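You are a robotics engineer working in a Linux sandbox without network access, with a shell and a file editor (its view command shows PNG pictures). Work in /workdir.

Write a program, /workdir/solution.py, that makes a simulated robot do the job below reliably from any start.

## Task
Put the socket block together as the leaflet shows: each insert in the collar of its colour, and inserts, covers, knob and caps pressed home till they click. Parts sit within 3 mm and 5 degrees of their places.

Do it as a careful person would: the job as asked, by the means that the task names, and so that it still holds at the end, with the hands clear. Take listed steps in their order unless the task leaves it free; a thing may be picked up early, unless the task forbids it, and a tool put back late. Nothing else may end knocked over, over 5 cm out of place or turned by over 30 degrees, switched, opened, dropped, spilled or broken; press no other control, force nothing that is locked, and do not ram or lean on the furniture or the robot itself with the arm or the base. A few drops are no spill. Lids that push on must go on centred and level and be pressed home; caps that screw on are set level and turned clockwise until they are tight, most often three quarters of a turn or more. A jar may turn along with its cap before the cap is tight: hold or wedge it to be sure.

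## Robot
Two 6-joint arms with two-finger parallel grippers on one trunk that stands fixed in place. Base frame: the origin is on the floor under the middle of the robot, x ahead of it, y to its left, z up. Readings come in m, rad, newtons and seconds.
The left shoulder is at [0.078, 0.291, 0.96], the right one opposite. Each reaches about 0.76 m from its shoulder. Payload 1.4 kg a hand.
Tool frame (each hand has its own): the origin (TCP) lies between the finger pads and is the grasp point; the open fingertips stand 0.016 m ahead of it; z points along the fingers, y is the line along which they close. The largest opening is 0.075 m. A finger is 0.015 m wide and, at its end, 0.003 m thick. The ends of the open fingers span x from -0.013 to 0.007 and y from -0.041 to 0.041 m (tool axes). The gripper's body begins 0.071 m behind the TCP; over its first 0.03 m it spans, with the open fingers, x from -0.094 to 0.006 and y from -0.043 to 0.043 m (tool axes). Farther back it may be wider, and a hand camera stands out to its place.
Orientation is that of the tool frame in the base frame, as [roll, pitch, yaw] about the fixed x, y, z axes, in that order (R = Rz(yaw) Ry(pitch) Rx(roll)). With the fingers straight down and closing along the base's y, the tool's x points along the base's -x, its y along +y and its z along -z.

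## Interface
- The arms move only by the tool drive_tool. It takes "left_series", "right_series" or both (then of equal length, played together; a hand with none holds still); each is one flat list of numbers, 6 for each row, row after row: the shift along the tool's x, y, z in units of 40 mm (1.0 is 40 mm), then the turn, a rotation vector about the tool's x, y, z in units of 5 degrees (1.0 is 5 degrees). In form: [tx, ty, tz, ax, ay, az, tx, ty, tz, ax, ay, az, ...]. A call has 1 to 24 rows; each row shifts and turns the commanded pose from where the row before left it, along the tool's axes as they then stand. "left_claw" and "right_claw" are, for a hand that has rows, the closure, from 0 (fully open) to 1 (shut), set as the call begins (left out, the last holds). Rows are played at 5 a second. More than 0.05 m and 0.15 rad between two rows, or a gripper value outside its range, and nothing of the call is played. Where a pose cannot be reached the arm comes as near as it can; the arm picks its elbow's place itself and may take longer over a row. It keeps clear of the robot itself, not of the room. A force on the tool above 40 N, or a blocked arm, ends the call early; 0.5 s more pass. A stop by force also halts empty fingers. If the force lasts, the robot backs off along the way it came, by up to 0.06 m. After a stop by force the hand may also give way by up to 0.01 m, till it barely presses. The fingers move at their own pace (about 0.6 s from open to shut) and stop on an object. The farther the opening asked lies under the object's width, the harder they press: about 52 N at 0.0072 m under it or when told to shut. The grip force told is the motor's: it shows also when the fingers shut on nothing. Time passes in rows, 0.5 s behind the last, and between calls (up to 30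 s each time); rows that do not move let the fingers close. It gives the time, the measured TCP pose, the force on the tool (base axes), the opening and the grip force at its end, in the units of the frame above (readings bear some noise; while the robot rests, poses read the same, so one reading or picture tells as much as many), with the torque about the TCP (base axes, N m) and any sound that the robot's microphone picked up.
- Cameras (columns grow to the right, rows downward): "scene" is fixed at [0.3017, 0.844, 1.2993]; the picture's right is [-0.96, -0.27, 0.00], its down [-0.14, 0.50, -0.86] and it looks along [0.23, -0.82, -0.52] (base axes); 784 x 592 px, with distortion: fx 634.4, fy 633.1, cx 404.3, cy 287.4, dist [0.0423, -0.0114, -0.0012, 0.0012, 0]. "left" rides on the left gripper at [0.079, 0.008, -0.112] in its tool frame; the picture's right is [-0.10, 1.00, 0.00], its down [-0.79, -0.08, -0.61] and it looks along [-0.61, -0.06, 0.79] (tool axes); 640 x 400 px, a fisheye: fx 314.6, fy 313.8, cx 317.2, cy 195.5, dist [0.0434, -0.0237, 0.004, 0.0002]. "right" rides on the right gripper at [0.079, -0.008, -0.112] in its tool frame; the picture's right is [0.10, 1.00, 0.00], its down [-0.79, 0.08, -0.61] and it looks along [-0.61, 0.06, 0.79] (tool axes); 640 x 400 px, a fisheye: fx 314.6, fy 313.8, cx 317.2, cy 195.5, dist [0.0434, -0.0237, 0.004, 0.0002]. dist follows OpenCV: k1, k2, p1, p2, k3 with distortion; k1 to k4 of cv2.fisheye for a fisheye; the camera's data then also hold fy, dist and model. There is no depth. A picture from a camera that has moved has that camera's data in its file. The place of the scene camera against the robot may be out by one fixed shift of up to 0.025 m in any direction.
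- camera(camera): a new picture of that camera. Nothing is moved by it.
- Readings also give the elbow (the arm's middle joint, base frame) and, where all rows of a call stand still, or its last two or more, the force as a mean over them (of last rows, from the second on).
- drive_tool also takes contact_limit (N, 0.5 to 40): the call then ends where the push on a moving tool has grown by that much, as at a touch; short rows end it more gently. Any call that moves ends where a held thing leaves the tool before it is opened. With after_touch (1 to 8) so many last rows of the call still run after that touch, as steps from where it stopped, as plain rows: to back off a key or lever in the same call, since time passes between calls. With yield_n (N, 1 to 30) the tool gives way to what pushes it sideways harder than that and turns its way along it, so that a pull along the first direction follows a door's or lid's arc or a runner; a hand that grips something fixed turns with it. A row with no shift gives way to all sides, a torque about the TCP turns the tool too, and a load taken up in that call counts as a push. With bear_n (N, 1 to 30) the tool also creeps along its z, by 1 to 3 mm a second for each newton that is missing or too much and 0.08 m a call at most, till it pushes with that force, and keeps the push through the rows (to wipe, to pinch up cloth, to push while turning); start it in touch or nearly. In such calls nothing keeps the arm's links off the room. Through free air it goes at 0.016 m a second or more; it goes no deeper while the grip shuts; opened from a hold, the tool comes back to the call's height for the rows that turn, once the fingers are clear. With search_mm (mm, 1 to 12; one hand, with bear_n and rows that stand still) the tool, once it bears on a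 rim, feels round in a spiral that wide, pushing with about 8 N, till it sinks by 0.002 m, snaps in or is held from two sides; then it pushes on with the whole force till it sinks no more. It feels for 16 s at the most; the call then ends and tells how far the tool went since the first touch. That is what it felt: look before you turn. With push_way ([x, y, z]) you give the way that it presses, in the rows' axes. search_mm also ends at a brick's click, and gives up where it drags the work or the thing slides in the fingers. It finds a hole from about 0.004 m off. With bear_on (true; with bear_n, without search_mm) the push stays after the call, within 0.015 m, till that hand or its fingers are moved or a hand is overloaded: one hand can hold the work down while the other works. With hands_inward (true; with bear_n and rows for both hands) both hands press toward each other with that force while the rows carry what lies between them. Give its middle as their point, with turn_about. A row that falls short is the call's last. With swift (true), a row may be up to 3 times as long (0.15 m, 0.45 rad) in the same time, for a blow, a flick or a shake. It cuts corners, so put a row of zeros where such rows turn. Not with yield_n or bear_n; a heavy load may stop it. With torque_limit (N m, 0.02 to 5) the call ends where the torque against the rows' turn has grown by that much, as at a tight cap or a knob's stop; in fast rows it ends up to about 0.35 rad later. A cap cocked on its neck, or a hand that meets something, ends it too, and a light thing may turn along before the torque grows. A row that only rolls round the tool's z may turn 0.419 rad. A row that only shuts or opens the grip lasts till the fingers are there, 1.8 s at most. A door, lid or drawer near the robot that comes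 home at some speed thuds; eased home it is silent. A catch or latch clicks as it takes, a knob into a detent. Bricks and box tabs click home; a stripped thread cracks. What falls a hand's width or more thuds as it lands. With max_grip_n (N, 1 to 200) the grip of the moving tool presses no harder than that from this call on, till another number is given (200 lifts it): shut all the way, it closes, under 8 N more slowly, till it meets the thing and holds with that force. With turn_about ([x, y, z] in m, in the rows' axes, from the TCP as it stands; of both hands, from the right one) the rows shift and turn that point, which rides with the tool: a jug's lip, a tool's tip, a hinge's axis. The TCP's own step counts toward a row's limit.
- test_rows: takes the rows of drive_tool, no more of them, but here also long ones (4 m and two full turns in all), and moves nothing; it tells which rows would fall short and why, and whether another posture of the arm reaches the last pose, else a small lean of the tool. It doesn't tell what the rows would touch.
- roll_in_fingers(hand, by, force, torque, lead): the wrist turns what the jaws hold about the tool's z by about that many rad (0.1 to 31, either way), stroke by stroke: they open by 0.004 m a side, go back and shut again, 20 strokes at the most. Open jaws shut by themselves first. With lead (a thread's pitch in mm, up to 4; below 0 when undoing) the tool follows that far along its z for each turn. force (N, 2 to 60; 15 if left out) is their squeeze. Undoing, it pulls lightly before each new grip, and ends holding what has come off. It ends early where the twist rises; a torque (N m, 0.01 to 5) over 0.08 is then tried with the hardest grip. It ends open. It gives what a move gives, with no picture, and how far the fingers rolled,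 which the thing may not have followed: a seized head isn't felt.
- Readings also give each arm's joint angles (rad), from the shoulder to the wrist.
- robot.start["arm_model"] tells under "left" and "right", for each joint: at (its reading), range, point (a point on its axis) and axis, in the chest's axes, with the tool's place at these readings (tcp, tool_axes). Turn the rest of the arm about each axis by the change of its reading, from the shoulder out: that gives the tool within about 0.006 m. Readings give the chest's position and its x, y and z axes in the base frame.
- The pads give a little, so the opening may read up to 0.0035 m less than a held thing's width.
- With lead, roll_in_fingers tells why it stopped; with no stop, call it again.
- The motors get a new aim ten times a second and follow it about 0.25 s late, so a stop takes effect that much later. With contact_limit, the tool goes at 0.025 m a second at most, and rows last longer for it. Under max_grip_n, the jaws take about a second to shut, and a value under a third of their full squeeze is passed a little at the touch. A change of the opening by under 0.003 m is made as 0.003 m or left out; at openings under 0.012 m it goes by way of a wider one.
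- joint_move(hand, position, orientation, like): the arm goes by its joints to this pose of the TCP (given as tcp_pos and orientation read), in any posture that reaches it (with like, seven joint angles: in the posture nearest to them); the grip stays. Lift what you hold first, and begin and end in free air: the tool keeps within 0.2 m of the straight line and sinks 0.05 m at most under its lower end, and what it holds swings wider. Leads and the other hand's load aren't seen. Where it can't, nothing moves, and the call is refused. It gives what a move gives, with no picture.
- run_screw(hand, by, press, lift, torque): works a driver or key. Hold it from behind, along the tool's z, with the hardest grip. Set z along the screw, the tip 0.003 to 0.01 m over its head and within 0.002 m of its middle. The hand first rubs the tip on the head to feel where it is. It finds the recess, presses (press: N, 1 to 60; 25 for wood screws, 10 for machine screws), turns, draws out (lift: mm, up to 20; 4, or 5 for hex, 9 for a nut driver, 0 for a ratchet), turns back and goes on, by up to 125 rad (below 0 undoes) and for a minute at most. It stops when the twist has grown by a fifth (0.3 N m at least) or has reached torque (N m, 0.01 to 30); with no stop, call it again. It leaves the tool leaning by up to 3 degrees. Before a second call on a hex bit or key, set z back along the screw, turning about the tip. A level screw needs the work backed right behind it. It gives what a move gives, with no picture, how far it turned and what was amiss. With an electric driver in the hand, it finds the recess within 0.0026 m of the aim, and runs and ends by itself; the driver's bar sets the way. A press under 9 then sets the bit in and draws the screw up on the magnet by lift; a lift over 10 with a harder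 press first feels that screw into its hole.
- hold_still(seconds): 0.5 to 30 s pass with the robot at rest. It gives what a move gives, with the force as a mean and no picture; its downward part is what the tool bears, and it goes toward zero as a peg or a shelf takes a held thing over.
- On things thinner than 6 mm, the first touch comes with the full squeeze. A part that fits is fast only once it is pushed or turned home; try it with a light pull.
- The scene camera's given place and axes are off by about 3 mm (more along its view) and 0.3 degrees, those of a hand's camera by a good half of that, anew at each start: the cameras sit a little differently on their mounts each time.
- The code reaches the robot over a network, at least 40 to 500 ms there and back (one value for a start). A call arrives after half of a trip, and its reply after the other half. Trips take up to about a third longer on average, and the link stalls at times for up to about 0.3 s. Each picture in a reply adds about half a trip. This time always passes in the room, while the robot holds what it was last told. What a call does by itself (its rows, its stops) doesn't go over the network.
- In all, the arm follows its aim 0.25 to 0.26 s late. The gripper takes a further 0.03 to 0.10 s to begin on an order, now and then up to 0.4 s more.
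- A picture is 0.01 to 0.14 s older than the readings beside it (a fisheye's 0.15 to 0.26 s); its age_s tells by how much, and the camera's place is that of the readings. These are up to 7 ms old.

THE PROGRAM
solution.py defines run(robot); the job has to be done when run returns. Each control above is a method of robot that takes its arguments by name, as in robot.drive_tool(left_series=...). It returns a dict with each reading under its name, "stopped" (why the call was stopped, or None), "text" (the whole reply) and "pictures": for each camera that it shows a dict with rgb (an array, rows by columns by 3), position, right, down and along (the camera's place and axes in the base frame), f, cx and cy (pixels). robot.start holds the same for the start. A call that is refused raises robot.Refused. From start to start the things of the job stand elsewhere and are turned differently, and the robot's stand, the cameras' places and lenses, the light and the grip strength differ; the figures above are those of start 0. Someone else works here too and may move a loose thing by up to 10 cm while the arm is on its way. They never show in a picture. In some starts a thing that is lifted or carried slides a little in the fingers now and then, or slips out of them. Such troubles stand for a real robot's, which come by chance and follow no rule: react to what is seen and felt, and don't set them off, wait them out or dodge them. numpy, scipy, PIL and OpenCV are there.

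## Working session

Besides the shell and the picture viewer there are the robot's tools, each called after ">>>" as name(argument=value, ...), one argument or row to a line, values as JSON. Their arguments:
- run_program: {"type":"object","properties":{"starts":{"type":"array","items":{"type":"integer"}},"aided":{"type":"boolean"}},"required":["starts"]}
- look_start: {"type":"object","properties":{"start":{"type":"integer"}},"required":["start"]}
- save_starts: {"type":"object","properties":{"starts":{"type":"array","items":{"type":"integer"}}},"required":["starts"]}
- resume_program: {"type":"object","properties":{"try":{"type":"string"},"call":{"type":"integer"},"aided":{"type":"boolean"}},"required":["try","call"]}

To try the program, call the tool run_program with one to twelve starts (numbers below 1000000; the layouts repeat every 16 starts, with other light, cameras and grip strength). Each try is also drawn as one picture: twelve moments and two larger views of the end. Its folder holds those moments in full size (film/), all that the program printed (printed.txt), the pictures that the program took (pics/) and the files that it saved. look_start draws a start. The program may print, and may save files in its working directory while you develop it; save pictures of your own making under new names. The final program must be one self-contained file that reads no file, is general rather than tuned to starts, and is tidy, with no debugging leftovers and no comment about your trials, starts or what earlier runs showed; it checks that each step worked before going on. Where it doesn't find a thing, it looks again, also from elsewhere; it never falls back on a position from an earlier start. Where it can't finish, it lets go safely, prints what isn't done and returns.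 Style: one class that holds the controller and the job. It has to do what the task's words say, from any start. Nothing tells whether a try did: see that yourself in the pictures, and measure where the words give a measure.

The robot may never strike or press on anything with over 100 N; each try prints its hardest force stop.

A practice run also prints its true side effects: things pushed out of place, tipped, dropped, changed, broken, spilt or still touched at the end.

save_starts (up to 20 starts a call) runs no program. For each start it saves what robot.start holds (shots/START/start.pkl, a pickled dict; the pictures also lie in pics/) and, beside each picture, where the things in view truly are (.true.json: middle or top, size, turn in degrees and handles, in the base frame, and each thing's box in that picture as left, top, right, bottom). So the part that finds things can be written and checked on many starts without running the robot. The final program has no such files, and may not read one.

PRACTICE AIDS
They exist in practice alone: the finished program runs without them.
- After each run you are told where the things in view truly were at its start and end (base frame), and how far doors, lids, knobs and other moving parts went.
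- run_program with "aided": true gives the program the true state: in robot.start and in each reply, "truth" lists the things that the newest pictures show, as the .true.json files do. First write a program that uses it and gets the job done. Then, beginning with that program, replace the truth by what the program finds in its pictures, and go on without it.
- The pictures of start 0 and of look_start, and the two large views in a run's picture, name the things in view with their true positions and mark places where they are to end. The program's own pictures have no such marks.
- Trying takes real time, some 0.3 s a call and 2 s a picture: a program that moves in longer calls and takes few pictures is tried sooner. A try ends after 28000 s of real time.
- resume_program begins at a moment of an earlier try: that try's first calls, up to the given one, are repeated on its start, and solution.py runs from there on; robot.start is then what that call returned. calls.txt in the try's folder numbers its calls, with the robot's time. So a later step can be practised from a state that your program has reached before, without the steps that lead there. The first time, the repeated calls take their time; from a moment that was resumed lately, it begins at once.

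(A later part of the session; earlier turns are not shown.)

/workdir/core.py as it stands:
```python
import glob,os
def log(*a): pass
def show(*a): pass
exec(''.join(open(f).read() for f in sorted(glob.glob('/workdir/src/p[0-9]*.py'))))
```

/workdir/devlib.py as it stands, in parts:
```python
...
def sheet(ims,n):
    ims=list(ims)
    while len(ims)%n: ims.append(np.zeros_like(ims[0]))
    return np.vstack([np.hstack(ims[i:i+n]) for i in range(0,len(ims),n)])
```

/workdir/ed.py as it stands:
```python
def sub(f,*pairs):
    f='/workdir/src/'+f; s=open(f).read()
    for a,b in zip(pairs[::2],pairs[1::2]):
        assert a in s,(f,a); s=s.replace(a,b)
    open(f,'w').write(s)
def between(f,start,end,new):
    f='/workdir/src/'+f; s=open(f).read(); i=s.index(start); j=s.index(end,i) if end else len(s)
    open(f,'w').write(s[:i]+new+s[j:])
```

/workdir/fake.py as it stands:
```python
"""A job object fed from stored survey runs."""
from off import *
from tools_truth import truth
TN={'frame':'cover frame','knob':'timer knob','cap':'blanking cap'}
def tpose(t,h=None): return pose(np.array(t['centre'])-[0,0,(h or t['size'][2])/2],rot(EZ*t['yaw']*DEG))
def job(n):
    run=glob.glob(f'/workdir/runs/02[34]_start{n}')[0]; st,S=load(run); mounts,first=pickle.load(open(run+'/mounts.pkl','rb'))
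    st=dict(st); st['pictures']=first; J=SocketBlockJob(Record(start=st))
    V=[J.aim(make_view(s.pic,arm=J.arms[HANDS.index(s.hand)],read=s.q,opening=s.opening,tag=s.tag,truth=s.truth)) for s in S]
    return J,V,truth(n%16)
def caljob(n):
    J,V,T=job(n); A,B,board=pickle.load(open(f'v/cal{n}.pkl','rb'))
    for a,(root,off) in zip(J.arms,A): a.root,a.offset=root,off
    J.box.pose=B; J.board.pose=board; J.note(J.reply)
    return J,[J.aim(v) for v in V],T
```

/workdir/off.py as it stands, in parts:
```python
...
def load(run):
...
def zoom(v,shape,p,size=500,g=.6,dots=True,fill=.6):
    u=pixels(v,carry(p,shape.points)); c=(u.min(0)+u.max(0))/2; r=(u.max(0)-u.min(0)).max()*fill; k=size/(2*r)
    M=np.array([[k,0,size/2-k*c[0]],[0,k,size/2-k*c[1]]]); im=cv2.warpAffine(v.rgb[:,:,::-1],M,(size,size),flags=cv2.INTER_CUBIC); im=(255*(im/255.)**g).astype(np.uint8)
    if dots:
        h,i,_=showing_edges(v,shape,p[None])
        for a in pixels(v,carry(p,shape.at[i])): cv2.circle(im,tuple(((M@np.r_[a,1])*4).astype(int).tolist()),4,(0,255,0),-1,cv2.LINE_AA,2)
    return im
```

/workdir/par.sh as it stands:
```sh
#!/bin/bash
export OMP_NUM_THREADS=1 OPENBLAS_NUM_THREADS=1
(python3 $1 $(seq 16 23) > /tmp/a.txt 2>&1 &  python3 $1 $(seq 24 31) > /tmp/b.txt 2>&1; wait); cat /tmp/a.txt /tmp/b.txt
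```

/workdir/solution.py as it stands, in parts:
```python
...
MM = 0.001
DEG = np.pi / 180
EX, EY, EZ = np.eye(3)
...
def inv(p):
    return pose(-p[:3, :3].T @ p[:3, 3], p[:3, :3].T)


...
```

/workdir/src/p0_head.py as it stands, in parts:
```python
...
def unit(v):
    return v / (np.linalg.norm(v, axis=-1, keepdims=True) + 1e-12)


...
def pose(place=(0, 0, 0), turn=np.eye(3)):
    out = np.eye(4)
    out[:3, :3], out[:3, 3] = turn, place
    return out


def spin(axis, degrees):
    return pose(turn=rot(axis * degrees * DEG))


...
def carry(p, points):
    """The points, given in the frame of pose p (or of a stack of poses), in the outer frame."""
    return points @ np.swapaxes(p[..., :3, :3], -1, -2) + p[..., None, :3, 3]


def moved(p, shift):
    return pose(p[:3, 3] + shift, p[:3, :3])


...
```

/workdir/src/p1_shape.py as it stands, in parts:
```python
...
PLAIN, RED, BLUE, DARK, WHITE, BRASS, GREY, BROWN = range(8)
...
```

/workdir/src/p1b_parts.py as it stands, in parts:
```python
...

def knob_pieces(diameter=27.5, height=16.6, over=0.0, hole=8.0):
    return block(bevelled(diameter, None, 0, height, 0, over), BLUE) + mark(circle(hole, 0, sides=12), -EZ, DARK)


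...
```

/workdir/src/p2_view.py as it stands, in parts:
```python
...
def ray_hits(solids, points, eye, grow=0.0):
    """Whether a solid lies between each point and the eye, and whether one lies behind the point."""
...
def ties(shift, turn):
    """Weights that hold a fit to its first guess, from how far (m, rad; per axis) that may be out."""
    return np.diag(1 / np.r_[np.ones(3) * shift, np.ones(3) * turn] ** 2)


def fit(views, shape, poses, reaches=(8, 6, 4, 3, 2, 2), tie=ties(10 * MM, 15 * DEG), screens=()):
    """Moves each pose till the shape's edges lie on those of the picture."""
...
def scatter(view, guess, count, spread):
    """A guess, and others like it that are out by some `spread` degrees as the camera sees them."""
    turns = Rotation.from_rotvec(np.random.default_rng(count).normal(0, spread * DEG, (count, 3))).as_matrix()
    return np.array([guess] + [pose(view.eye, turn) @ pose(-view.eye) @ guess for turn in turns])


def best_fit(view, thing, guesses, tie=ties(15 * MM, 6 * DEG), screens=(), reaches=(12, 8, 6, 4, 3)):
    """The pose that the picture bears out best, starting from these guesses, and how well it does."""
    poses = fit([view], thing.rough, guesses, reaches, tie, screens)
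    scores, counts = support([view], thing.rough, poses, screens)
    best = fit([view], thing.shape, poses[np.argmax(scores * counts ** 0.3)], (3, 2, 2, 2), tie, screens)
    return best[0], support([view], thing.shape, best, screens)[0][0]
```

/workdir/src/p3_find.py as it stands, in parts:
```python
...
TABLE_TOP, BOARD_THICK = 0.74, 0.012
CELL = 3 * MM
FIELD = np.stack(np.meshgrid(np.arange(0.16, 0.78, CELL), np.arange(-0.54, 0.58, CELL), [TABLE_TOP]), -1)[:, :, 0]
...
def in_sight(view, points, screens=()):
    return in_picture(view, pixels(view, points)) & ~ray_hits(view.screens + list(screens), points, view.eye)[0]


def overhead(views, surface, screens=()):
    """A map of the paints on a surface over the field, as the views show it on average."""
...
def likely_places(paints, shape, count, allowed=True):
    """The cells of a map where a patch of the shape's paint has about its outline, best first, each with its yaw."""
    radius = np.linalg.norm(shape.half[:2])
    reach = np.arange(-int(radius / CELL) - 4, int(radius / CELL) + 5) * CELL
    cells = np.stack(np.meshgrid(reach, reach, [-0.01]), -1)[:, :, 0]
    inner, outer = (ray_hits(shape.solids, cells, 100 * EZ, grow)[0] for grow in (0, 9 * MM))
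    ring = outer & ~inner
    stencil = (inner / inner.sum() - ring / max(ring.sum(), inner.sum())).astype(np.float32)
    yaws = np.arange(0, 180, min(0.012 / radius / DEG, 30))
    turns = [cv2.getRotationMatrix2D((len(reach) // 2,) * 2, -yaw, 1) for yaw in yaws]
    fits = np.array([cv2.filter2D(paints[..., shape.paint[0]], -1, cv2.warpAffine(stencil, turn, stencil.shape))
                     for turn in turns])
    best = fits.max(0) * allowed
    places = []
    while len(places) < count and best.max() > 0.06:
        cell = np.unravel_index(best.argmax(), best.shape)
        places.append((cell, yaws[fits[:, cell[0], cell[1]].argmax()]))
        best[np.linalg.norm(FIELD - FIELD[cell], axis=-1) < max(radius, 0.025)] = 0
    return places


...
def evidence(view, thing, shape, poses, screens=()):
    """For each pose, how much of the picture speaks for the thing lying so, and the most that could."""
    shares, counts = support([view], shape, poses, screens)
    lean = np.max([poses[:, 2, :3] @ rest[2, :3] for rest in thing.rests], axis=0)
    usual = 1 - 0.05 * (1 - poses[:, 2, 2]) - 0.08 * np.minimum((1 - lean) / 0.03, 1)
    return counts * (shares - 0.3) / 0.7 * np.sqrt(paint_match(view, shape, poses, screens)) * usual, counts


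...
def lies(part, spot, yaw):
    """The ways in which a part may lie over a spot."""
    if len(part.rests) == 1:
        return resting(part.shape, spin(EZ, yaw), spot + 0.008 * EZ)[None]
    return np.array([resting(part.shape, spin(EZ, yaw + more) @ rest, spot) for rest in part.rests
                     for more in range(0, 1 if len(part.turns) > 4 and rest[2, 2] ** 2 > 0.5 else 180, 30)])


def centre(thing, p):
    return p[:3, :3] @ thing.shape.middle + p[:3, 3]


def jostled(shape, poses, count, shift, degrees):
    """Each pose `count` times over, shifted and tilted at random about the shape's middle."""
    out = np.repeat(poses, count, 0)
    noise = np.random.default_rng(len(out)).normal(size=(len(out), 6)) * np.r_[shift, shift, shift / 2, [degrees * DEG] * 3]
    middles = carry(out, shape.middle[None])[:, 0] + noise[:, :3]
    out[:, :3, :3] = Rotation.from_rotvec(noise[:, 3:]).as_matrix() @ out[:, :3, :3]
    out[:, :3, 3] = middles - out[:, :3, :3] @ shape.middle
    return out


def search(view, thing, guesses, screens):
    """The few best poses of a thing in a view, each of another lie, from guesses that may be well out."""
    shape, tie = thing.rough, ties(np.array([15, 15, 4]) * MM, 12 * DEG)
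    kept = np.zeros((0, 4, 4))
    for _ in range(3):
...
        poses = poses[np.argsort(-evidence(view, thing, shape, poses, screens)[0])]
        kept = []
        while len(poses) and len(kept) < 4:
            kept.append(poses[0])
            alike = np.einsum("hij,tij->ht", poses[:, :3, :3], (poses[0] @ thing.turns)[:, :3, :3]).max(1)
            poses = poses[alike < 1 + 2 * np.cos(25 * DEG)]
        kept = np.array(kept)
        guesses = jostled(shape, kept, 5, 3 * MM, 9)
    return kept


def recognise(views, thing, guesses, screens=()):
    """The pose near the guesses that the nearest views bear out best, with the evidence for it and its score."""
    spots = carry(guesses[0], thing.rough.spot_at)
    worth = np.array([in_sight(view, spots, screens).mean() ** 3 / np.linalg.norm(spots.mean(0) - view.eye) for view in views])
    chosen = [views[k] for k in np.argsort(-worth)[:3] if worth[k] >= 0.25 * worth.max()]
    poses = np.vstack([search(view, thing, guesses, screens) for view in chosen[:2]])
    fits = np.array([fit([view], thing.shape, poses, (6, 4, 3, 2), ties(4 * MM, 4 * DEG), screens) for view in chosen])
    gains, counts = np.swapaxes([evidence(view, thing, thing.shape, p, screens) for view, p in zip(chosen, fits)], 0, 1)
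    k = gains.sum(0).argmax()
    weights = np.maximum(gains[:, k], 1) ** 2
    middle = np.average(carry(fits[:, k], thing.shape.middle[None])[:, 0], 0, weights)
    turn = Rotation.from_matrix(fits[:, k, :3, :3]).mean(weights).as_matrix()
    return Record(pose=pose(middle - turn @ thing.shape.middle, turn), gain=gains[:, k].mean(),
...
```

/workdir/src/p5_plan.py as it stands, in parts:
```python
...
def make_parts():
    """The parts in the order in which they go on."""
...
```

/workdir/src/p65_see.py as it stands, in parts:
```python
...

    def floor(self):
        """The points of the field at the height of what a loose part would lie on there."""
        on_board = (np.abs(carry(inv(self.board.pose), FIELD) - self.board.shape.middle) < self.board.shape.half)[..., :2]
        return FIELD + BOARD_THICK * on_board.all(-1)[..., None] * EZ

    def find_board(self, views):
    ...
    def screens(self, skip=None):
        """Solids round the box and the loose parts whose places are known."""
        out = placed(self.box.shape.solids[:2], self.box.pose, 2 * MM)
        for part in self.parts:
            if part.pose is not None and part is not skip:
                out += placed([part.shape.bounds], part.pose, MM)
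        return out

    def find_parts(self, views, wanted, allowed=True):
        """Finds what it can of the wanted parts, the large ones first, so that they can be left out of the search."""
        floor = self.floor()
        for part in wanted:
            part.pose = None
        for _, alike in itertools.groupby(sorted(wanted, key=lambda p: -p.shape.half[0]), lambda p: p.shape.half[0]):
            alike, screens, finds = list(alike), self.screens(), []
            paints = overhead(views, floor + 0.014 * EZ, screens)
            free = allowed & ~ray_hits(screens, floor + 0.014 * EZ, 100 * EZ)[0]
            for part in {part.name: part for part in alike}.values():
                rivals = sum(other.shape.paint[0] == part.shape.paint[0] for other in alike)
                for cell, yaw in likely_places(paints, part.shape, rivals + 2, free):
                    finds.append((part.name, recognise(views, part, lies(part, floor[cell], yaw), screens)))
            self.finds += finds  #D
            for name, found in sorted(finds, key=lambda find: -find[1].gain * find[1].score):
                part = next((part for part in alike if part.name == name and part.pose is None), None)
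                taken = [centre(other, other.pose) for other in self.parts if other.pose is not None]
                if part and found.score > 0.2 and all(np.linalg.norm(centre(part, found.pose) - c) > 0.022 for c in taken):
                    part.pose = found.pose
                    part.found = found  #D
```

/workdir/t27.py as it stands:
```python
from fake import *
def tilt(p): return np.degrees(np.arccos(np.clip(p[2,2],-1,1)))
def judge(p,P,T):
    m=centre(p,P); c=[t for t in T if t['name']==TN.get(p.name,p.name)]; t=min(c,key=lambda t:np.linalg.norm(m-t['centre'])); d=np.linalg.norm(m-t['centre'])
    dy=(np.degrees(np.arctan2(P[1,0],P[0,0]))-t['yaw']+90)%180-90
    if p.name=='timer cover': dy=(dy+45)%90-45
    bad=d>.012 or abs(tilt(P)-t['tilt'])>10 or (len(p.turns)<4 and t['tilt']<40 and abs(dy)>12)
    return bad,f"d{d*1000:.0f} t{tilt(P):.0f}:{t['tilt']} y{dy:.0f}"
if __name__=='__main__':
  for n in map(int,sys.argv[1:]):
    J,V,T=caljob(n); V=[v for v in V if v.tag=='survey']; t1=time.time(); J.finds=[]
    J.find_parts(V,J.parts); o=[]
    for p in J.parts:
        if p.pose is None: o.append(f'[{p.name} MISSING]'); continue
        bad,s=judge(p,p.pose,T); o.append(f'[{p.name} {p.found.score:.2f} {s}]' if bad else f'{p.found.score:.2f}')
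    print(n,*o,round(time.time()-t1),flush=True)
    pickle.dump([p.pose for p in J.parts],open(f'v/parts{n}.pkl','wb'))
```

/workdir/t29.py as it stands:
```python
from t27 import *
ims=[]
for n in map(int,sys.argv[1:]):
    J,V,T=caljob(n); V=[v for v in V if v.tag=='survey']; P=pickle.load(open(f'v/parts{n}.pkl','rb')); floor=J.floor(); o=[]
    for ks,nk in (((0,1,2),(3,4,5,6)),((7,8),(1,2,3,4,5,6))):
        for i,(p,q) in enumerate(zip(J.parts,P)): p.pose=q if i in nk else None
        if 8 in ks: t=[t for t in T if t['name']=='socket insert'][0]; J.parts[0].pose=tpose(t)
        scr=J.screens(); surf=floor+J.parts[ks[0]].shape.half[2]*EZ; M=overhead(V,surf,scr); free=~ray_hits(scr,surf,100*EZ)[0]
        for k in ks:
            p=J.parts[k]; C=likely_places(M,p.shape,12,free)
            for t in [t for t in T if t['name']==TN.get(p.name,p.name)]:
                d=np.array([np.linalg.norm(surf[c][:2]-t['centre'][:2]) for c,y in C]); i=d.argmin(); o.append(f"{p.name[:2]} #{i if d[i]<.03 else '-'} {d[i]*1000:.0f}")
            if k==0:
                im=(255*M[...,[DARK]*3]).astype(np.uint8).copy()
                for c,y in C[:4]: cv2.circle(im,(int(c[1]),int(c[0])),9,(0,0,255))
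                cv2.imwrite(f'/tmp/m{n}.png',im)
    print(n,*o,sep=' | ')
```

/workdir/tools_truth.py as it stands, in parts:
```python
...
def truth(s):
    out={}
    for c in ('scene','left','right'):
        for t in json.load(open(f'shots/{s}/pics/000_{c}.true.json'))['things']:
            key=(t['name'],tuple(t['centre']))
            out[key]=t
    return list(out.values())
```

View /workdir/v/s.png

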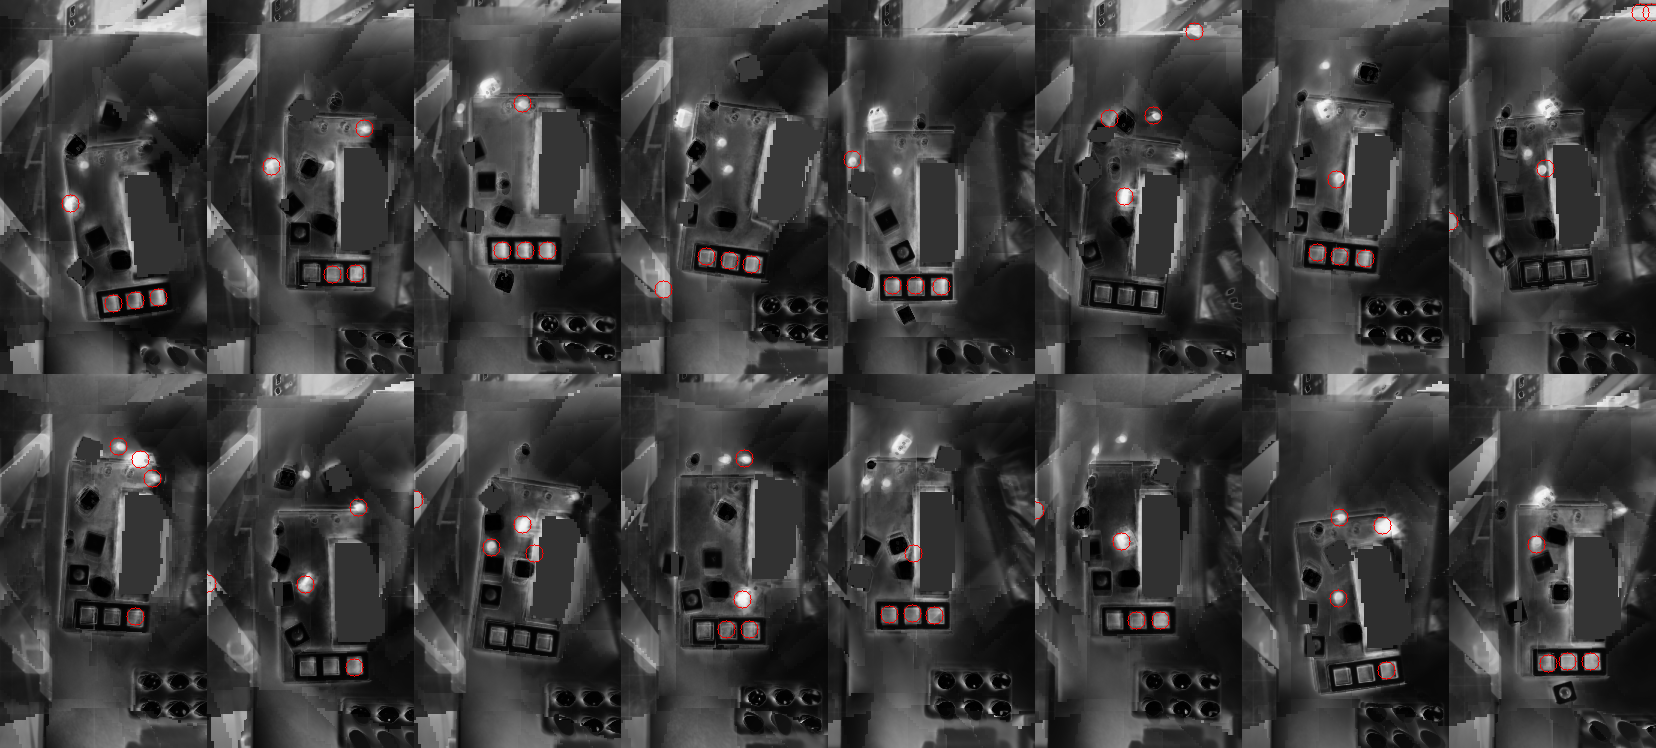

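```bash
cd /workdir && cat > /tmp/e.py <<'EOF'
from ed import *
sub('p3_find.py','''    reach = np.arange(-int(radius / CELL) - 4, int(radius / CELL) + 5) * CELL
''','''    smear = 0.3 * shape.half[2]
    reach = np.arange(-int(radius / CELL) - 8, int(radius / CELL) + 9) * CELL
''','''    inner, outer = (ray_hits(shape.solids, cells, 100 * EZ, grow)[0] for grow in (0, 9 * MM))
    ring = outer & ~inner
''','''    inner, between, outer = (ray_hits(shape.solids, cells, 100 * EZ, grow)[0] for grow in (smear, 2 * smear, 2 * smear + 9 * MM))
    ring = outer & ~between
''')
sub('t29.py'.join(['../','']),'free=~ray_hits(scr,surf,100*EZ)[0]','free=~ray_hits(scr,floor,100*EZ)[0]')
sub('p65_see.py','overhead(views, floor + 0.014 * EZ, screens)','overhead(views, floor + alike[0].shape.middle, screens)','ray_hits(screens, floor + 0.014 * EZ, 100 * EZ)','ray_hits(screens, floor, 100 * EZ)')
EOF
PYTHONPATH=. python3 /tmp/e.py; ./par.sh t29.py
```

```text
16 | so #0 10 | sw #0 4 | ti #0 3 | kn #0 3 | ca #0 3 | ca #1 4
17 | so #0 7 | sw #0 1 | ti #0 4 | kn #0 2 | ca #1 1 | ca #0 6
18 | so #0 1 | sw #0 1 | ti #0 1 | kn #0 5 | ca #1 5 | ca #0 6
19 | so #0 2 | sw #0 5 | ti #0 4 | kn #0 1 | ca #1 3 | ca #0 3
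20 | so #0 1 | sw #0 0 | ti #0 8 | kn #0 1 | ca #0 6 | ca #1 1
21 | so #0 10 | sw #0 4 | ti #0 1 | kn #0 1 | ca #1 10 | ca #0 3
22 | so #0 4 | sw #0 1 | ti #0 3 | kn #0 2 | ca #0 4 | ca #1 0
23 | so #0 5 | sw #0 3 | ti #0 1 | kn #0 1 | ca #0 5 | ca #1 5
24 | so #0 1 | sw #0 3 | ti #0 1 | kn #0 3 | ca #1 1 | ca #0 4
25 | so #0 0 | sw #0 9 | ti #0 5 | kn #0 9 | ca #1 6 | ca #0 7
26 | so #0 7 | sw #0 6 | ti #0 6 | kn #0 4 | ca #1 2 | ca #0 7
27 | so #0 6 | sw #0 2 | ti #0 4 | kn #0 1 | ca #1 1 | ca #0 4
28 | so #0 2 | sw #0 1 | ti #0 1 | kn #0 2 | ca #0 3 | ca #1 4
29 | so #0 7 | sw #0 4 | ti #0 5 | kn #0 5 | ca #2 10 | ca #0 7
30 | so #0 6 | sw #0 2 | ti #0 3 | kn #0 1 | ca #1 0 | ca #0 4
31 | so #0 8 | sw #0 4 | ti #0 4 | kn #0 3 | ca #1 2 | ca #0 1
```

```bash
cd /workdir && cat > /tmp/e.py <<'EOF'
from ed import *
between('p3_find.py','def jostled(',None,'''def jostled(shape, poses, count, shift, degrees):
    """Each pose as it is and, `count` in all, shifted and tilted at random about the shape's middle."""
    out = np.repeat(poses, count, 0)
    noise = np.random.default_rng(len(out)).normal(size=(len(out), 6)) * np.r_[shift, shift, shift / 2, [degrees * DEG] * 3]
    noise[::count] = 0
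    middles = carry(out, shape.middle[None])[:, 0] + noise[:, :3]
    out[:, :3, :3] = Rotation.from_rotvec(noise[:, 3:]).as_matrix() @ out[:, :3, :3]
    out[:, :3, 3] = middles - out[:, :3, :3] @ shape.middle
    return out


def search(view, thing, first, screens):
    """The few best poses of a thing in a view, each of another lie, from guesses that may be well out."""
    shape, tie = thing.rough, ties(np.array([15, 15, 4]) * MM, 12 * DEG)
    kept, guesses = np.zeros((0, 4, 4)), first
    for again in (True, False, False):
        poses = np.vstack([kept, fit([view], shape, guesses, (8, 5, 3, 3), tie, screens)])
        poses = poses[np.argsort(-evidence(view, thing, shape, poses, screens)[0])]
        kept = []
        while len(poses) and len(kept) < 4:
            kept.append(poses[0])
            alike = np.einsum("hij,tij->ht", poses[:, :3, :3], (poses[0] @ thing.turns)[:, :3, :3]).max(1)
            poses = poses[alike < 1 + 2 * np.cos(25 * DEG)]
        kept = np.array(kept)
        guesses = jostled(shape, kept, 6, 3 * MM, 9)
        if again:
            shift = (centre(thing, kept[0]) - centre(thing, first[0])) * [1, 1, 0]
            guesses = np.vstack([guesses, pose(shift) @ first])
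    return kept


def refit(view, thing, poses, screens):
    """Each of the poses, found elsewhere, as this view shows it best."""
    tie = ties(6 * MM, 4 * DEG)
    tries = fit([view], thing.rough, jostled(thing.rough, poses, 5, 3 * MM, 0), (6, 4, 3), tie, screens)
    best = evidence(view, thing, thing.rough, tries, screens)[0].reshape(len(poses), -1).argmax(1)
    return fit([view], thing.shape, tries[5 * np.arange(len(poses)) + best], (3, 2), tie, screens)


def recognise(views, thing, guesses, screens=()):
    """The pose near the guesses that the nearest views bear out best, with the evidence for it and its score."""
    spots = carry(guesses[0], thing.rough.spot_at)
    worth = np.array([in_sight(view, spots, screens).mean() ** 3 / np.linalg.norm(spots.mean(0) - view.eye) for view in views])
    chosen = [views[k] for k in np.argsort(-worth)[:3] if worth[k] >= 0.25 * worth.max()]
    poses = np.vstack([search(view, thing, guesses, screens) for view in chosen[:2]])
    fits = np.array([refit(view, thing, poses, screens) for view in chosen])
    gains, counts = np.swapaxes([evidence(view, thing, thing.shape, p, screens) for view, p in zip(chosen, fits)], 0, 1)
    k = gains.sum(0).argmax()
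    weights = np.maximum(gains[:, k], 1) ** 2
    middle = np.average(carry(fits[:, k], thing.shape.middle[None])[:, 0], 0, weights)
    turn = Rotation.from_matrix(fits[:, k, :3, :3]).mean(weights).as_matrix()
    return Record(pose=pose(middle - turn @ thing.shape.middle, turn), gain=gains[:, k].mean(),
                  score=gains[:, k].sum() / (counts[:, k].sum() + 1))
''')
sub('p65_see.py','rivals + 2, free','rivals + 1, free')
EOF
PYTHONPATH=. python3 /tmp/e.py; ./par.sh t27.py
```

```text
16 0.56 0.62 0.64 0.54 0.72 0.64 0.38 [knob 0.79 d13 t3:0 y-36] 0.63 0.55 47
17 0.46 0.64 0.75 0.73 0.79 0.71 0.52 0.86 0.59 0.32 44
18 0.60 0.59 0.70 0.46 0.75 0.63 0.66 [knob 0.84 d15 t2:0 y28] 0.60 0.52 46
19 0.48 0.57 0.68 0.59 0.85 0.68 0.45 0.84 0.64 0.61 49
20 0.62 0.72 0.57 0.67 0.83 0.74 0.48 0.86 0.54 0.57 40
21 0.40 0.61 0.74 0.68 0.81 0.57 0.54 [knob 0.89 d12 t2:0 y86] 0.67 0.57 45
22 0.58 0.63 0.69 0.61 0.85 0.61 0.62 [knob 0.53 d13 t39:34 y-83] 0.65 0.36 37
23 0.56 0.69 0.74 0.62 [socket cover 0.66 d4 t15:15 y-89] 0.73 0.65 0.87 0.61 0.44 43
24 0.53 0.58 0.68 0.54 0.80 0.68 0.45 0.82 0.68 0.64 43
25 0.46 0.63 0.76 0.73 0.84 0.67 0.48 0.86 0.62 0.57 45
26 0.40 0.61 0.68 0.60 0.85 0.64 0.55 [knob 0.87 d15 t2:0 y-8] [cap 0.58 d21 t2:0 y-57] 0.53 38
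27 0.49 0.58 0.64 0.65 0.85 0.58 0.53 [knob 0.89 d12 t2:0 y-26] 0.66 0.63 50
28 0.61 0.68 0.68 0.66 0.65 0.70 [timer cover MISSING] 0.84 0.63 0.61 42
29 0.43 0.60 0.70 0.57 0.85 0.58 0.49 0.88 0.64 0.51 40
30 0.58 0.64 0.69 0.65 0.88 0.74 0.57 0.89 0.64 0.61 39
31 0.55 0.62 0.72 0.69 0.80 0.62 0.62 0.69 0.51 0.50 45
```

```bash
cd /workdir && cat > t30.py <<'EOF'
from t27 import *
E={}
for n in range(16,32):
    T=truth(n%16); P=pickle.load(open(f'v/parts{n}.pkl','rb')); parts=make_parts() if n==16 else parts
    for p,q in zip(parts,P):
        if q is None: continue
        m=centre(p,q); t=min([t for t in T if t['name']==TN.get(p.name,p.name)],key=lambda t:np.linalg.norm(m-t['centre']))
        if t['tilt']<3: E.setdefault(p.name,[]).append(np.r_[(m-t['centre'])*1000,np.array(t['size'])*1000])
for k,e in E.items(): print(k,len(e),np.median(e,0),np.std(e,0)[:3],p.shape.half*0)
print([t for t in truth(12) if 'timer cover' in t['name']])
EOF
python3 t30.py; cat dims.py | head -40
```

```text
socket insert 11 [ 3.64 -1.57 -3.26 46.   40.   43.  ] [2.14 2.56 1.53] [0. 0. 0.]
switch insert 16 [ 1.66 -2.04 -0.35 46.   40.   43.  ] [1.64 1.9  1.23] [0. 0. 0.]
frame 16 [  1.53  -1.77  -0.72 222.    80.     7.  ] [1.56 1.96 1.28] [0. 0. 0.]
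socket cover 13 [ 1.84 -1.98 -1.53 56.   56.   21.  ] [1.89 2.22 1.19] [0. 0. 0.]
switch cover 13 [ 1.52 -1.65 -0.56 56.   56.   16.  ] [1.76 1.66 1.67] [0. 0. 0.]
timer cover 11 [ 3.82  0.55 -3.9  56.   56.   24.  ] [2.22 1.66 1.26] [0. 0. 0.]
knob 14 [ 5.66  0.55 -8.88 28.   28.   17.  ] [3.49 3.08 1.81] [0. 0. 0.]
cap 28 [ 2.82  0.87 -3.86 24.   24.   22.  ] [3.78 2.5  2.48] [0. 0. 0.]
timer insert 13 [ 1.28 -0.74 -0.31 46.   40.   43.  ] [1.5  1.47 1.32] [0. 0. 0.]
[{'name': 'timer cover', 'centre': [0.512, -0.287, 0.761], 'size': [0.056, 0.056, 0.024], 'yaw': -71.0, 'tilt': 15, 'foot_top_z': [0.74, 0.782], 'box': [235, 168, 274, 208]}]
from off import *
def calibrate(make,theta,obs,names,step=2.5,reaches=(6,4,4,3,3,2,2,2),prior=2.0,pivot=np.zeros(3),ptie=np.ones(6)*5):
    """obs: list of (view,pose,screens). make(theta)->pieces"""
    theta=np.array(theta,float); t0=theta.copy(); P=[o[1].copy() for o in obs]; n=len(theta)
    for reach in reaches:
        sh=make_shape(step,make(theta)); D=[]
        for k in range(n):
            d=theta.copy(); d[k]+=0.001; s2=make_shape(step,make(d))
            if len(s2.at)!=len(sh.at): d[k]-=0.002; s2=make_shape(step,make(d)); D.append((sh.at-s2.at)/0.001)
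            else: D.append((s2.at-sh.at)/0.001)
        D=np.array(D); A=[];b=[];w=[]
        for k,(o,p) in enumerate(zip(obs,P)):
            v=o[0]; h,i,pa=showing_edges(v,sh,p[None],o[2]); f=match_edges(v,sh,p[None],h,i,pa,reach)
            r=np.zeros((len(i),n+6*len(obs)))
            r[:,:n]=np.einsum('knc,nc->nk',D[:,i]@p[:3,:3].T,f.across)
            r[:,n+6*k:n+6*k+6]=np.c_[f.across*MM,np.cross(f.points-carry(p,pivot[None])[0],f.across)*DEG]
            A.append(r*f.scale[:,None]); b.append(f.off); w.append(f.sure*np.minimum(1,f.scale/1500)**2)
        A=np.vstack(A);b=np.concatenate(b);w=np.concatenate(w); x=np.zeros(A.shape[1])
        tie=np.r_[np.ones(n)/prior**2,np.tile(1/ptie**2,len(obs))]
        for wd in (3,1.5,1):
            W=w/(1+((b-A@x)/(wd*.25*reach))**2)**2/(.5*reach)**2
            N=A.T@(A*W[:,None])+np.diag(tie); x=np.linalg.solve(N,A.T@(W*b)-tie*np.r_[theta-t0,np.ravel([np.r_[(carry(p,pivot[None])-carry(o[1],pivot[None]))[0]/MM,rotvec(p@inv(o[1]))/DEG] for o,p in zip(obs,P)])])
        theta+=x[:n]
        for k in range(len(obs)):
            d=x[n+6*k:n+6*k+6]; P[k]=pose(carry(P[k],pivot[None])[0]+d[:3]*MM,rot(d[3:]*DEG)@P[k][:3,:3])@pose(-pivot)
    sd=np.sqrt(np.diag(np.linalg.inv(N)))[:n]
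    print('  '.join(f'{a}={t:.2f}±{s:.2f}' for a,t,s in zip(names,theta,sd)))
    sh=make_shape(step,make(theta)); print('support',np.array([support(o[0],sh,p,o[2])[0][0] for o,p in zip(obs,P)]))
    return theta,P,sh
def crop(view,shape,p,size=400,screens=(),extra=()):
    u=pixels(view,carry(p,shape.points)); c=(u.min(0)+u.max(0))/2; r=(u.max(0)-u.min(0)).max()*0.62; k=size/(2*r)
    M=np.array([[k,0,size/2-k*c[0]],[0,k,size/2-k*c[1]]]); im=cv2.warpAffine(view.rgb[:,:,::-1],M,(size,size),flags=cv2.INTER_CUBIC)
    for (s,q,col) in [(shape,p,(0,255,0))]+list(extra):
        h,i,_=showing_edges(view,s,q[None],screens)
        for a in pixels(view,carry(q,s.at[i])): cv2.circle(im,tuple(((M@np.r_[a,1])*4).astype(int).tolist()),3,col,-1,cv2.LINE_AA,2)
    return im
def old4():
    out=[]
    st,L=pickle.load(open('runs/004_start4/log.pkl','rb'))
    for tag,h,r in L:
```

```bash
cd /workdir && cat > t31.py <<'EOF'
from t27 import *
ims=[]
for n in (16,18,21,26,27,30):
    J,V,T=caljob(n)
    for k in (7,6):
        p=J.parts[k]; t=[t for t in T if t['name']==TN.get(p.name,p.name)][0]
        for v in V:
            if v.tag==t['name']:
                P,sc=best_fit(v,p,scatter(v,tpose(t),30,1.5)); d=centre(p,P)-t['centre']; ray=unit(t['centre']-v.eye)
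                print(n,p.name,t['tilt'],round(sc,2),'range',np.linalg.norm(t['centre']-v.eye).round(3),'along',(d@ray*1000).round(1),d*1000)
                ims.append(zoom(v,p.shape,P,320,fill=.7))
cv2.imwrite('v/s.png',sheet(ims,4))
EOF
python3 t31.py
```

```text
16 knob 0 0.86 range 0.159 along 2.0 [ 4.77 -0.62  1.56]
16 timer cover 0 0.66 range 0.158 along 1.0 [ 4.81 -1.61 -0.58]
18 knob 0 0.86 range 0.186 along 5.8 [ 2.73 -6.72 -2.62]
18 timer cover 0 0.91 range 0.199 along 2.8 [ 1.62  1.21 -2.4 ]
21 knob 0 0.85 range 0.164 along 1.0 [2.   0.77 0.53]
21 timer cover 17 0.82 range 0.189 along 2.2 [-0.14  0.98 -1.97]
26 knob 0 0.87 range 0.186 along 4.3 [ 4.95  0.67 -4.07]
26 timer cover 0 0.74 range 0.175 along 1.5 [ 0.97  0.96 -1.85]
27 knob 0 0.88 range 0.167 along 4.9 [-0.17  5.04 -2.38]
27 timer cover 0 0.92 range 0.194 along 1.4 [ 1.62 -4.93 -0.49]
30 knob 0 0.9 range 0.175 along 2.6 [-1.39  2.8  -1.58]
30 timer cover 0 0.92 range 0.195 along 2.1 [-3.57  3.96  0.03]
```

View /workdir/v/s.png

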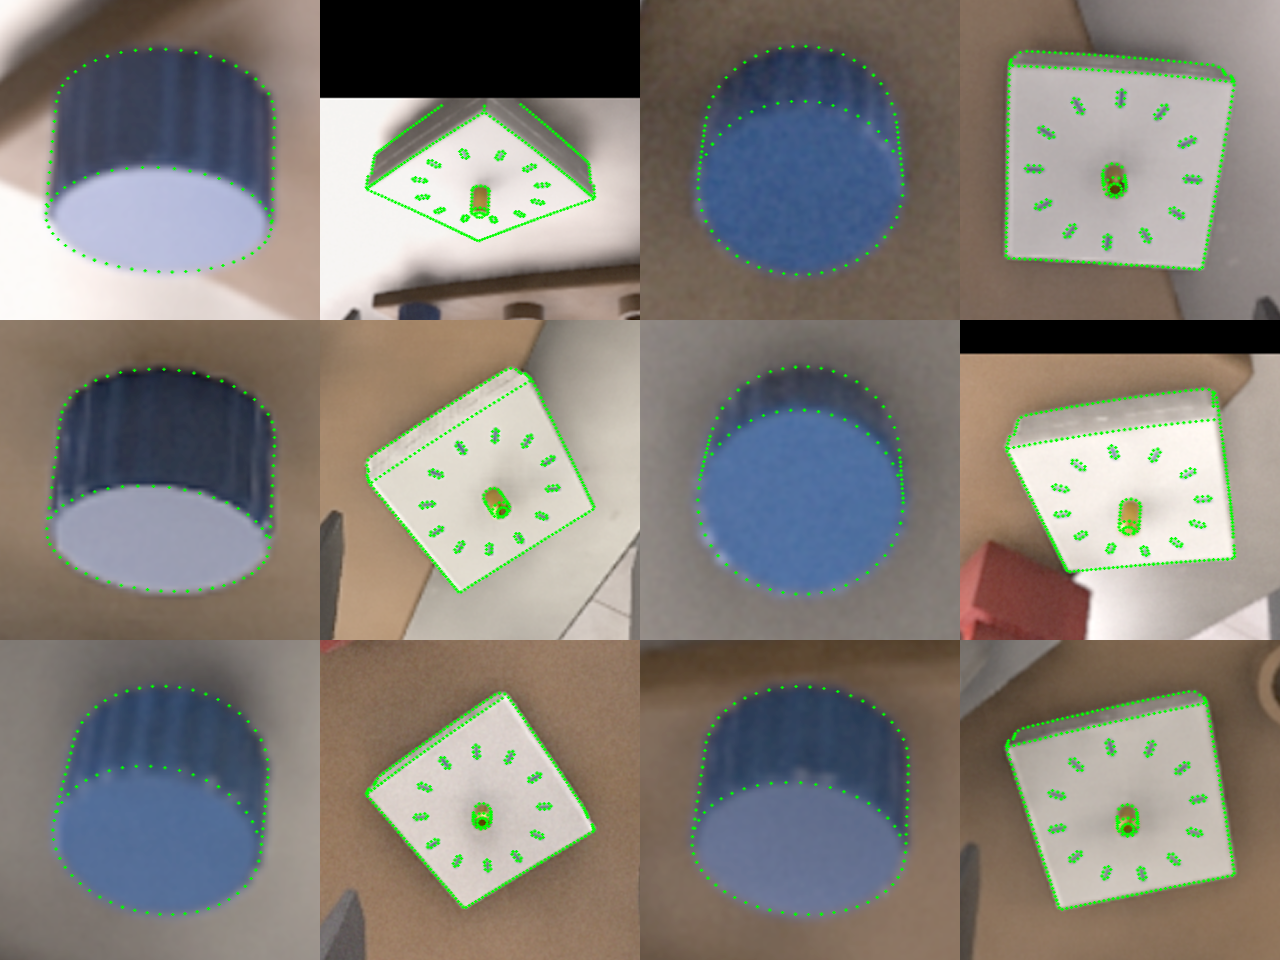

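```bash
cd /workdir && cat > /tmp/e.py <<'EOF'
from ed import *
sub('p1b_parts.py','diameter=27.5, height=16.6','diameter=27.25, height=16.45')
sub('p3_find.py','''            guesses = np.vstack([guesses, pose(shift) @ first])
''','''            overturned = [kept[0] @ pose(shape.middle) @ spin(EZ, yaw) @ rest @ pose(-shape.middle)
                          for rest in thing.rests for yaw in (0, 90)]
            guesses = np.vstack([guesses, pose(shift) @ first, overturned])
''','''gain=gains[:, k].mean(),
''','''gain=gains[:, k].mean(), eye=chosen[0].eye,
''')
sub('p65_see.py','''    def floor(self):
        """The points of the field at the height of what a loose part would lie on there."""
        on_board = (np.abs(carry(inv(self.board.pose), FIELD) - self.board.shape.middle) < self.board.shape.half)[..., :2]
        return FIELD + BOARD_THICK * on_board.all(-1)[..., None] * EZ
''','''    def under(self, points):
        """The places on the board or the table right under the points."""
        on_board = (np.abs(carry(inv(self.board.pose), points)) < self.board.shape.half - 3 * MM)[..., :2].all(-1)
        return points * [1, 1, 0] + (TABLE_TOP + BOARD_THICK * on_board[..., None]) * EZ

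    def grounded(self, part, found):
        """A found pose, moved along the line of sight so that the part neither sinks in nor just hovers."""
        points, sight = carry(found.pose, part.shape.points), centre(part, found.pose) - found.eye
        height = (points - self.under(points))[:, 2].min()
        return moved(found.pose, -sight / sight[2] * height * (height < 5 * MM))
''','floor = self.floor()','floor = self.under(FIELD)','part.pose = found.pose','part.pose = self.grounded(part, found)')
EOF
PYTHONPATH=. python3 /tmp/e.py; cat > t32.py <<'EOF'
from t27 import *
J,V,T=caljob(28); V=[v for v in V if v.tag=='survey']; J.finds=[]
J.find_parts(V,J.parts[3:7])
for nm,f in J.finds: print(nm,f.pose[:3,3],round(f.score,2),round(f.gain))
p=J.parts[6]; t=[t for t in T if t['name']==p.name][0]; g=tpose(t)
f=recognise(V,p,lies(p,J.under(g[:3,3][None])[0],0),J.screens()); print(judge(p,f.pose,T),f.score,f.gain)
M=overhead(V,J.under(FIELD)+.01*EZ,J.screens()[:3])
cv2.imwrite('v/s.png',np.hstack([cv2.resize((255*M[...,[WHITE]*3]).astype(np.uint8),(300,540)),cv2.resize(sheet([zoom(v,p.shape,f.pose,180,dots=False,fill=1.2,g=1) for v in V[6:]],2),(360,540))]))
EOF
python3 t32.py
```

```text
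frame [0.42 0.18 0.76] 0.66 606
frame [0.27 0.18 0.76] 0.01 13
socket cover [ 0.28 -0.02  0.74] 0.17 61
socket cover [0.54 0.41 0.77] -0.01 -3
socket cover [0.64 0.42 0.76] 0.02 4
socket cover [ 0.52 -0.28  0.73] 0.21 80
switch cover [ 0.28 -0.02  0.75] 0.7 207
switch cover [0.55 0.44 0.77] 0.03 6
switch cover [0.63 0.42 0.77] -0.02 -4
switch cover [ 0.51 -0.28  0.75] 0.36 112
timer cover [ 0.28 -0.02  0.75] 0.19 77
timer cover [0.55 0.42 0.78] -0.02 -8
timer cover [0.63 0.44 0.77] -0.1 -26
timer cover [ 0.51 -0.28  0.75] 0.46 191
(np.True_, 'd11 t104:15 y-9') 0.061228662140383965 11.56201236750917
```

```bash
cd /workdir && cat > /tmp/e.py <<'EOF'
from ed import *
between('p65_see.py','    def find_parts(',None,'''    def share_out(self, parts, finds):
        """Gives the parts the best of the finds, no two in one place. Tells the scores."""
        scores = []
        for part in parts:
            part.pose = None
        for name, found in sorted(finds, key=lambda find: -find[1].gain * abs(find[1].score)):
            part = next((part for part in parts if part.name == name and part.pose is None), None)
            taken = [centre(other, other.pose) for other in self.parts if other.pose is not None]
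            if part and found.score > 0.24 and all(np.linalg.norm(centre(part, found.pose) - c) > 0.022 for c in taken):
                part.pose = self.grounded(part, found)
                scores.append(found.score)
                part.found = found  #D
        return scores

    def find_parts(self, views, wanted, allowed=True):
        """Finds what it can of the wanted parts, the large ones first, so that they can be left out of the search."""
        floor = self.under(FIELD)
        self.share_out(wanted, [])
        for _, alike in itertools.groupby(sorted(wanted, key=lambda p: -p.shape.half[0]), lambda p: p.shape.half[0]):
            alike, screens, finds = list(alike), self.screens(), []
            paints = overhead(views, floor + alike[0].shape.middle, screens)
            free = allowed & ~ray_hits(screens, floor, 100 * EZ)[0]
            places = {part.name: (part, likely_places(paints, part.shape, 8, free)) for part in alike}
            for rank in range(8):
                finds += [(name, recognise(views, part, lies(part, floor[cell], yaw), screens))
                          for name, (part, ranked) in places.items() for cell, yaw in ranked[rank:rank + 1]]
                if sum(score > 0.36 for score in self.share_out(alike, finds)) == len(alike):
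                    break
''')
EOF
PYTHONPATH=. python3 /tmp/e.py; ./par.sh t27.py
```

```text
16 [socket insert MISSING] 0.62 0.65 0.53 0.72 0.64 0.38 0.81 0.63 0.55 67
17 0.46 0.64 0.75 0.73 0.79 0.71 0.52 0.86 0.59 0.33 37
18 0.60 0.59 0.70 0.46 0.75 0.63 0.66 0.87 0.60 0.52 38
19 0.48 0.57 0.68 0.59 0.85 0.68 0.45 0.83 0.64 0.61 40
20 0.61 0.72 0.57 0.67 0.83 0.74 0.48 0.87 0.54 0.57 28
21 0.42 0.61 0.74 0.68 0.81 0.57 0.54 0.89 0.67 0.57 29
22 0.58 0.63 0.69 0.61 0.85 0.61 0.62 0.75 0.65 0.36 35
23 0.55 0.69 0.74 0.62 0.71 0.73 0.65 0.87 0.61 0.44 32
24 0.53 0.58 0.68 0.54 0.80 0.68 0.45 0.81 0.68 0.64 29
25 0.46 0.63 0.76 0.73 0.84 0.67 0.48 0.86 0.62 0.57 27
26 0.40 0.61 0.68 0.60 0.85 0.64 0.55 0.87 0.58 0.53 27
27 0.49 0.58 0.64 0.65 0.85 0.58 0.53 0.89 0.66 0.63 31
28 0.61 0.68 0.68 0.66 0.65 0.70 0.46 0.85 0.63 0.61 42
29 0.43 0.60 0.70 0.57 0.85 0.58 0.49 0.88 0.64 0.51 36
30 0.57 0.64 0.69 0.65 0.88 0.74 0.57 0.89 0.64 0.61 32
31 0.55 0.62 0.72 0.69 0.80 0.62 0.62 0.69 0.51 0.50 31
```

```bash
cd /workdir && cat > t33.py <<'EOF'
from t27 import *
import core
cases=[]; rng=np.random.default_rng(0)
for n in map(int,sys.argv[1:]):
    J,V,T=caljob(n); P=pickle.load(open(f'v/parts{n}.pkl','rb')); S=[v for v in V if v.tag=='survey']
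    for p,q in zip(J.parts,P): p.pose=q
    if P[0] is None: J.parts[0].pose=tpose([t for t in T if t['name']=='socket insert'][0])
    for k in (0,1+n%2,4+n%3,8):
        p=J.parts[k]; scr=J.screens(p); spots=carry(p.pose,p.rough.spot_at)
        v=max(S,key=lambda v:in_sight(v,spots,scr).mean()**3/np.linalg.norm(spots.mean(0)-v.eye))
        ref=evidence(v,p,p.rough,refit(v,p,p.pose[None],scr),scr)[0][0]; a=rng.uniform(0,6.3)
        cases.append((n,Record(**vars(p)),v,scr,ref,lies(p,J.under(centre(p,p.pose)[None]+.011*np.array([np.cos(a),np.sin(a),0]))[0],rng.uniform(0,30))))
def search2(view, thing, first, screens, R0, jit, rounds):
    shape, tie = thing.rough, ties(np.array([15, 15, 4]) * MM, 12 * DEG)
    kept, guesses = np.zeros((0, 4, 4)), first
    if jit:
        a=np.arange(len(first))*2.4; guesses=first.copy(); guesses[:,:2,3]+=jit*MM*np.c_[np.cos(a),np.sin(a)]; guesses=np.vstack([first,guesses])
    for r,again in enumerate(rounds):
        poses = np.vstack([kept, fit([view], shape, guesses, R0 if r==0 else (8, 5, 3, 3), tie, screens)])
        poses = poses[np.argsort(-evidence(view, thing, shape, poses, screens)[0])]
        kept = []
        while len(poses) and len(kept) < 4:
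            kept.append(poses[0])
            alike = np.einsum("hij,tij->ht", poses[:, :3, :3], (poses[0] @ thing.turns)[:, :3, :3]).max(1)
            poses = poses[alike < 1 + 2 * np.cos(25 * DEG)]
        kept = np.array(kept)
        guesses = jostled(shape, kept, 6, 3 * MM, 9)
        if again:
            shift = (centre(thing, kept[0]) - centre(thing, first[0])) * [1, 1, 0]
            overturned = [kept[0] @ pose(shape.middle) @ spin(EZ, yaw) @ rest @ pose(-shape.middle) for rest in thing.rests for yaw in (0, 90)]
            guesses = np.vstack([guesses, pose(shift) @ first, overturned])
    return kept
for R0,jit,rounds in [((8,5,3,3),0,(1,0,0)),((14,9,5,3),0,(1,0,0)),((14,12,9,5,3),0,(1,0,0)),((8,5,3,3),10,(1,0,0)),((14,9,5,3),10,(1,0,0))]:
    t0=time.time(); bad=[]
    for n,p,v,scr,ref,G in cases:
        e=evidence(v,p,p.rough,search2(v,p,G,scr,R0,jit,rounds)[:1],scr)[0][0]
        if e<.88*ref: bad.append(f'{n}{p.name[:2]}{p.name[-3:]}')
    print(R0,jit,rounds,bad,round(time.time()-t0),flush=True)
EOF
./par.sh t33.py
```

```text
(8, 5, 3, 3) 0 (1, 0, 0) ['17soert', '17tiver', '18cacap', '20tiver', '21soert', '21tiert', '23soert'] 27
(14, 9, 5, 3) 0 (1, 0, 0) ['17tiver', '18cacap', '19soert', '19cacap', '21soert'] 26
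(14, 12, 9, 5, 3) 0 (1, 0, 0) ['18cacap', '20tiver'] 24
(8, 5, 3, 3) 10 (1, 0, 0) [] 32
(14, 9, 5, 3) 10 (1, 0, 0) ['19soert'] 34
(8, 5, 3, 3) 0 (1, 0, 0) ['24cacap', '25tiert', '26soert', '26tiver', '29tiert', '29tiver', '30sover'] 28
(14, 9, 5, 3) 0 (1, 0, 0) ['29tiert'] 26
(14, 12, 9, 5, 3) 0 (1, 0, 0) [] 27
(8, 5, 3, 3) 10 (1, 0, 0) ['26soert', '29tiert'] 26
(14, 9, 5, 3) 10 (1, 0, 0) [] 26
```

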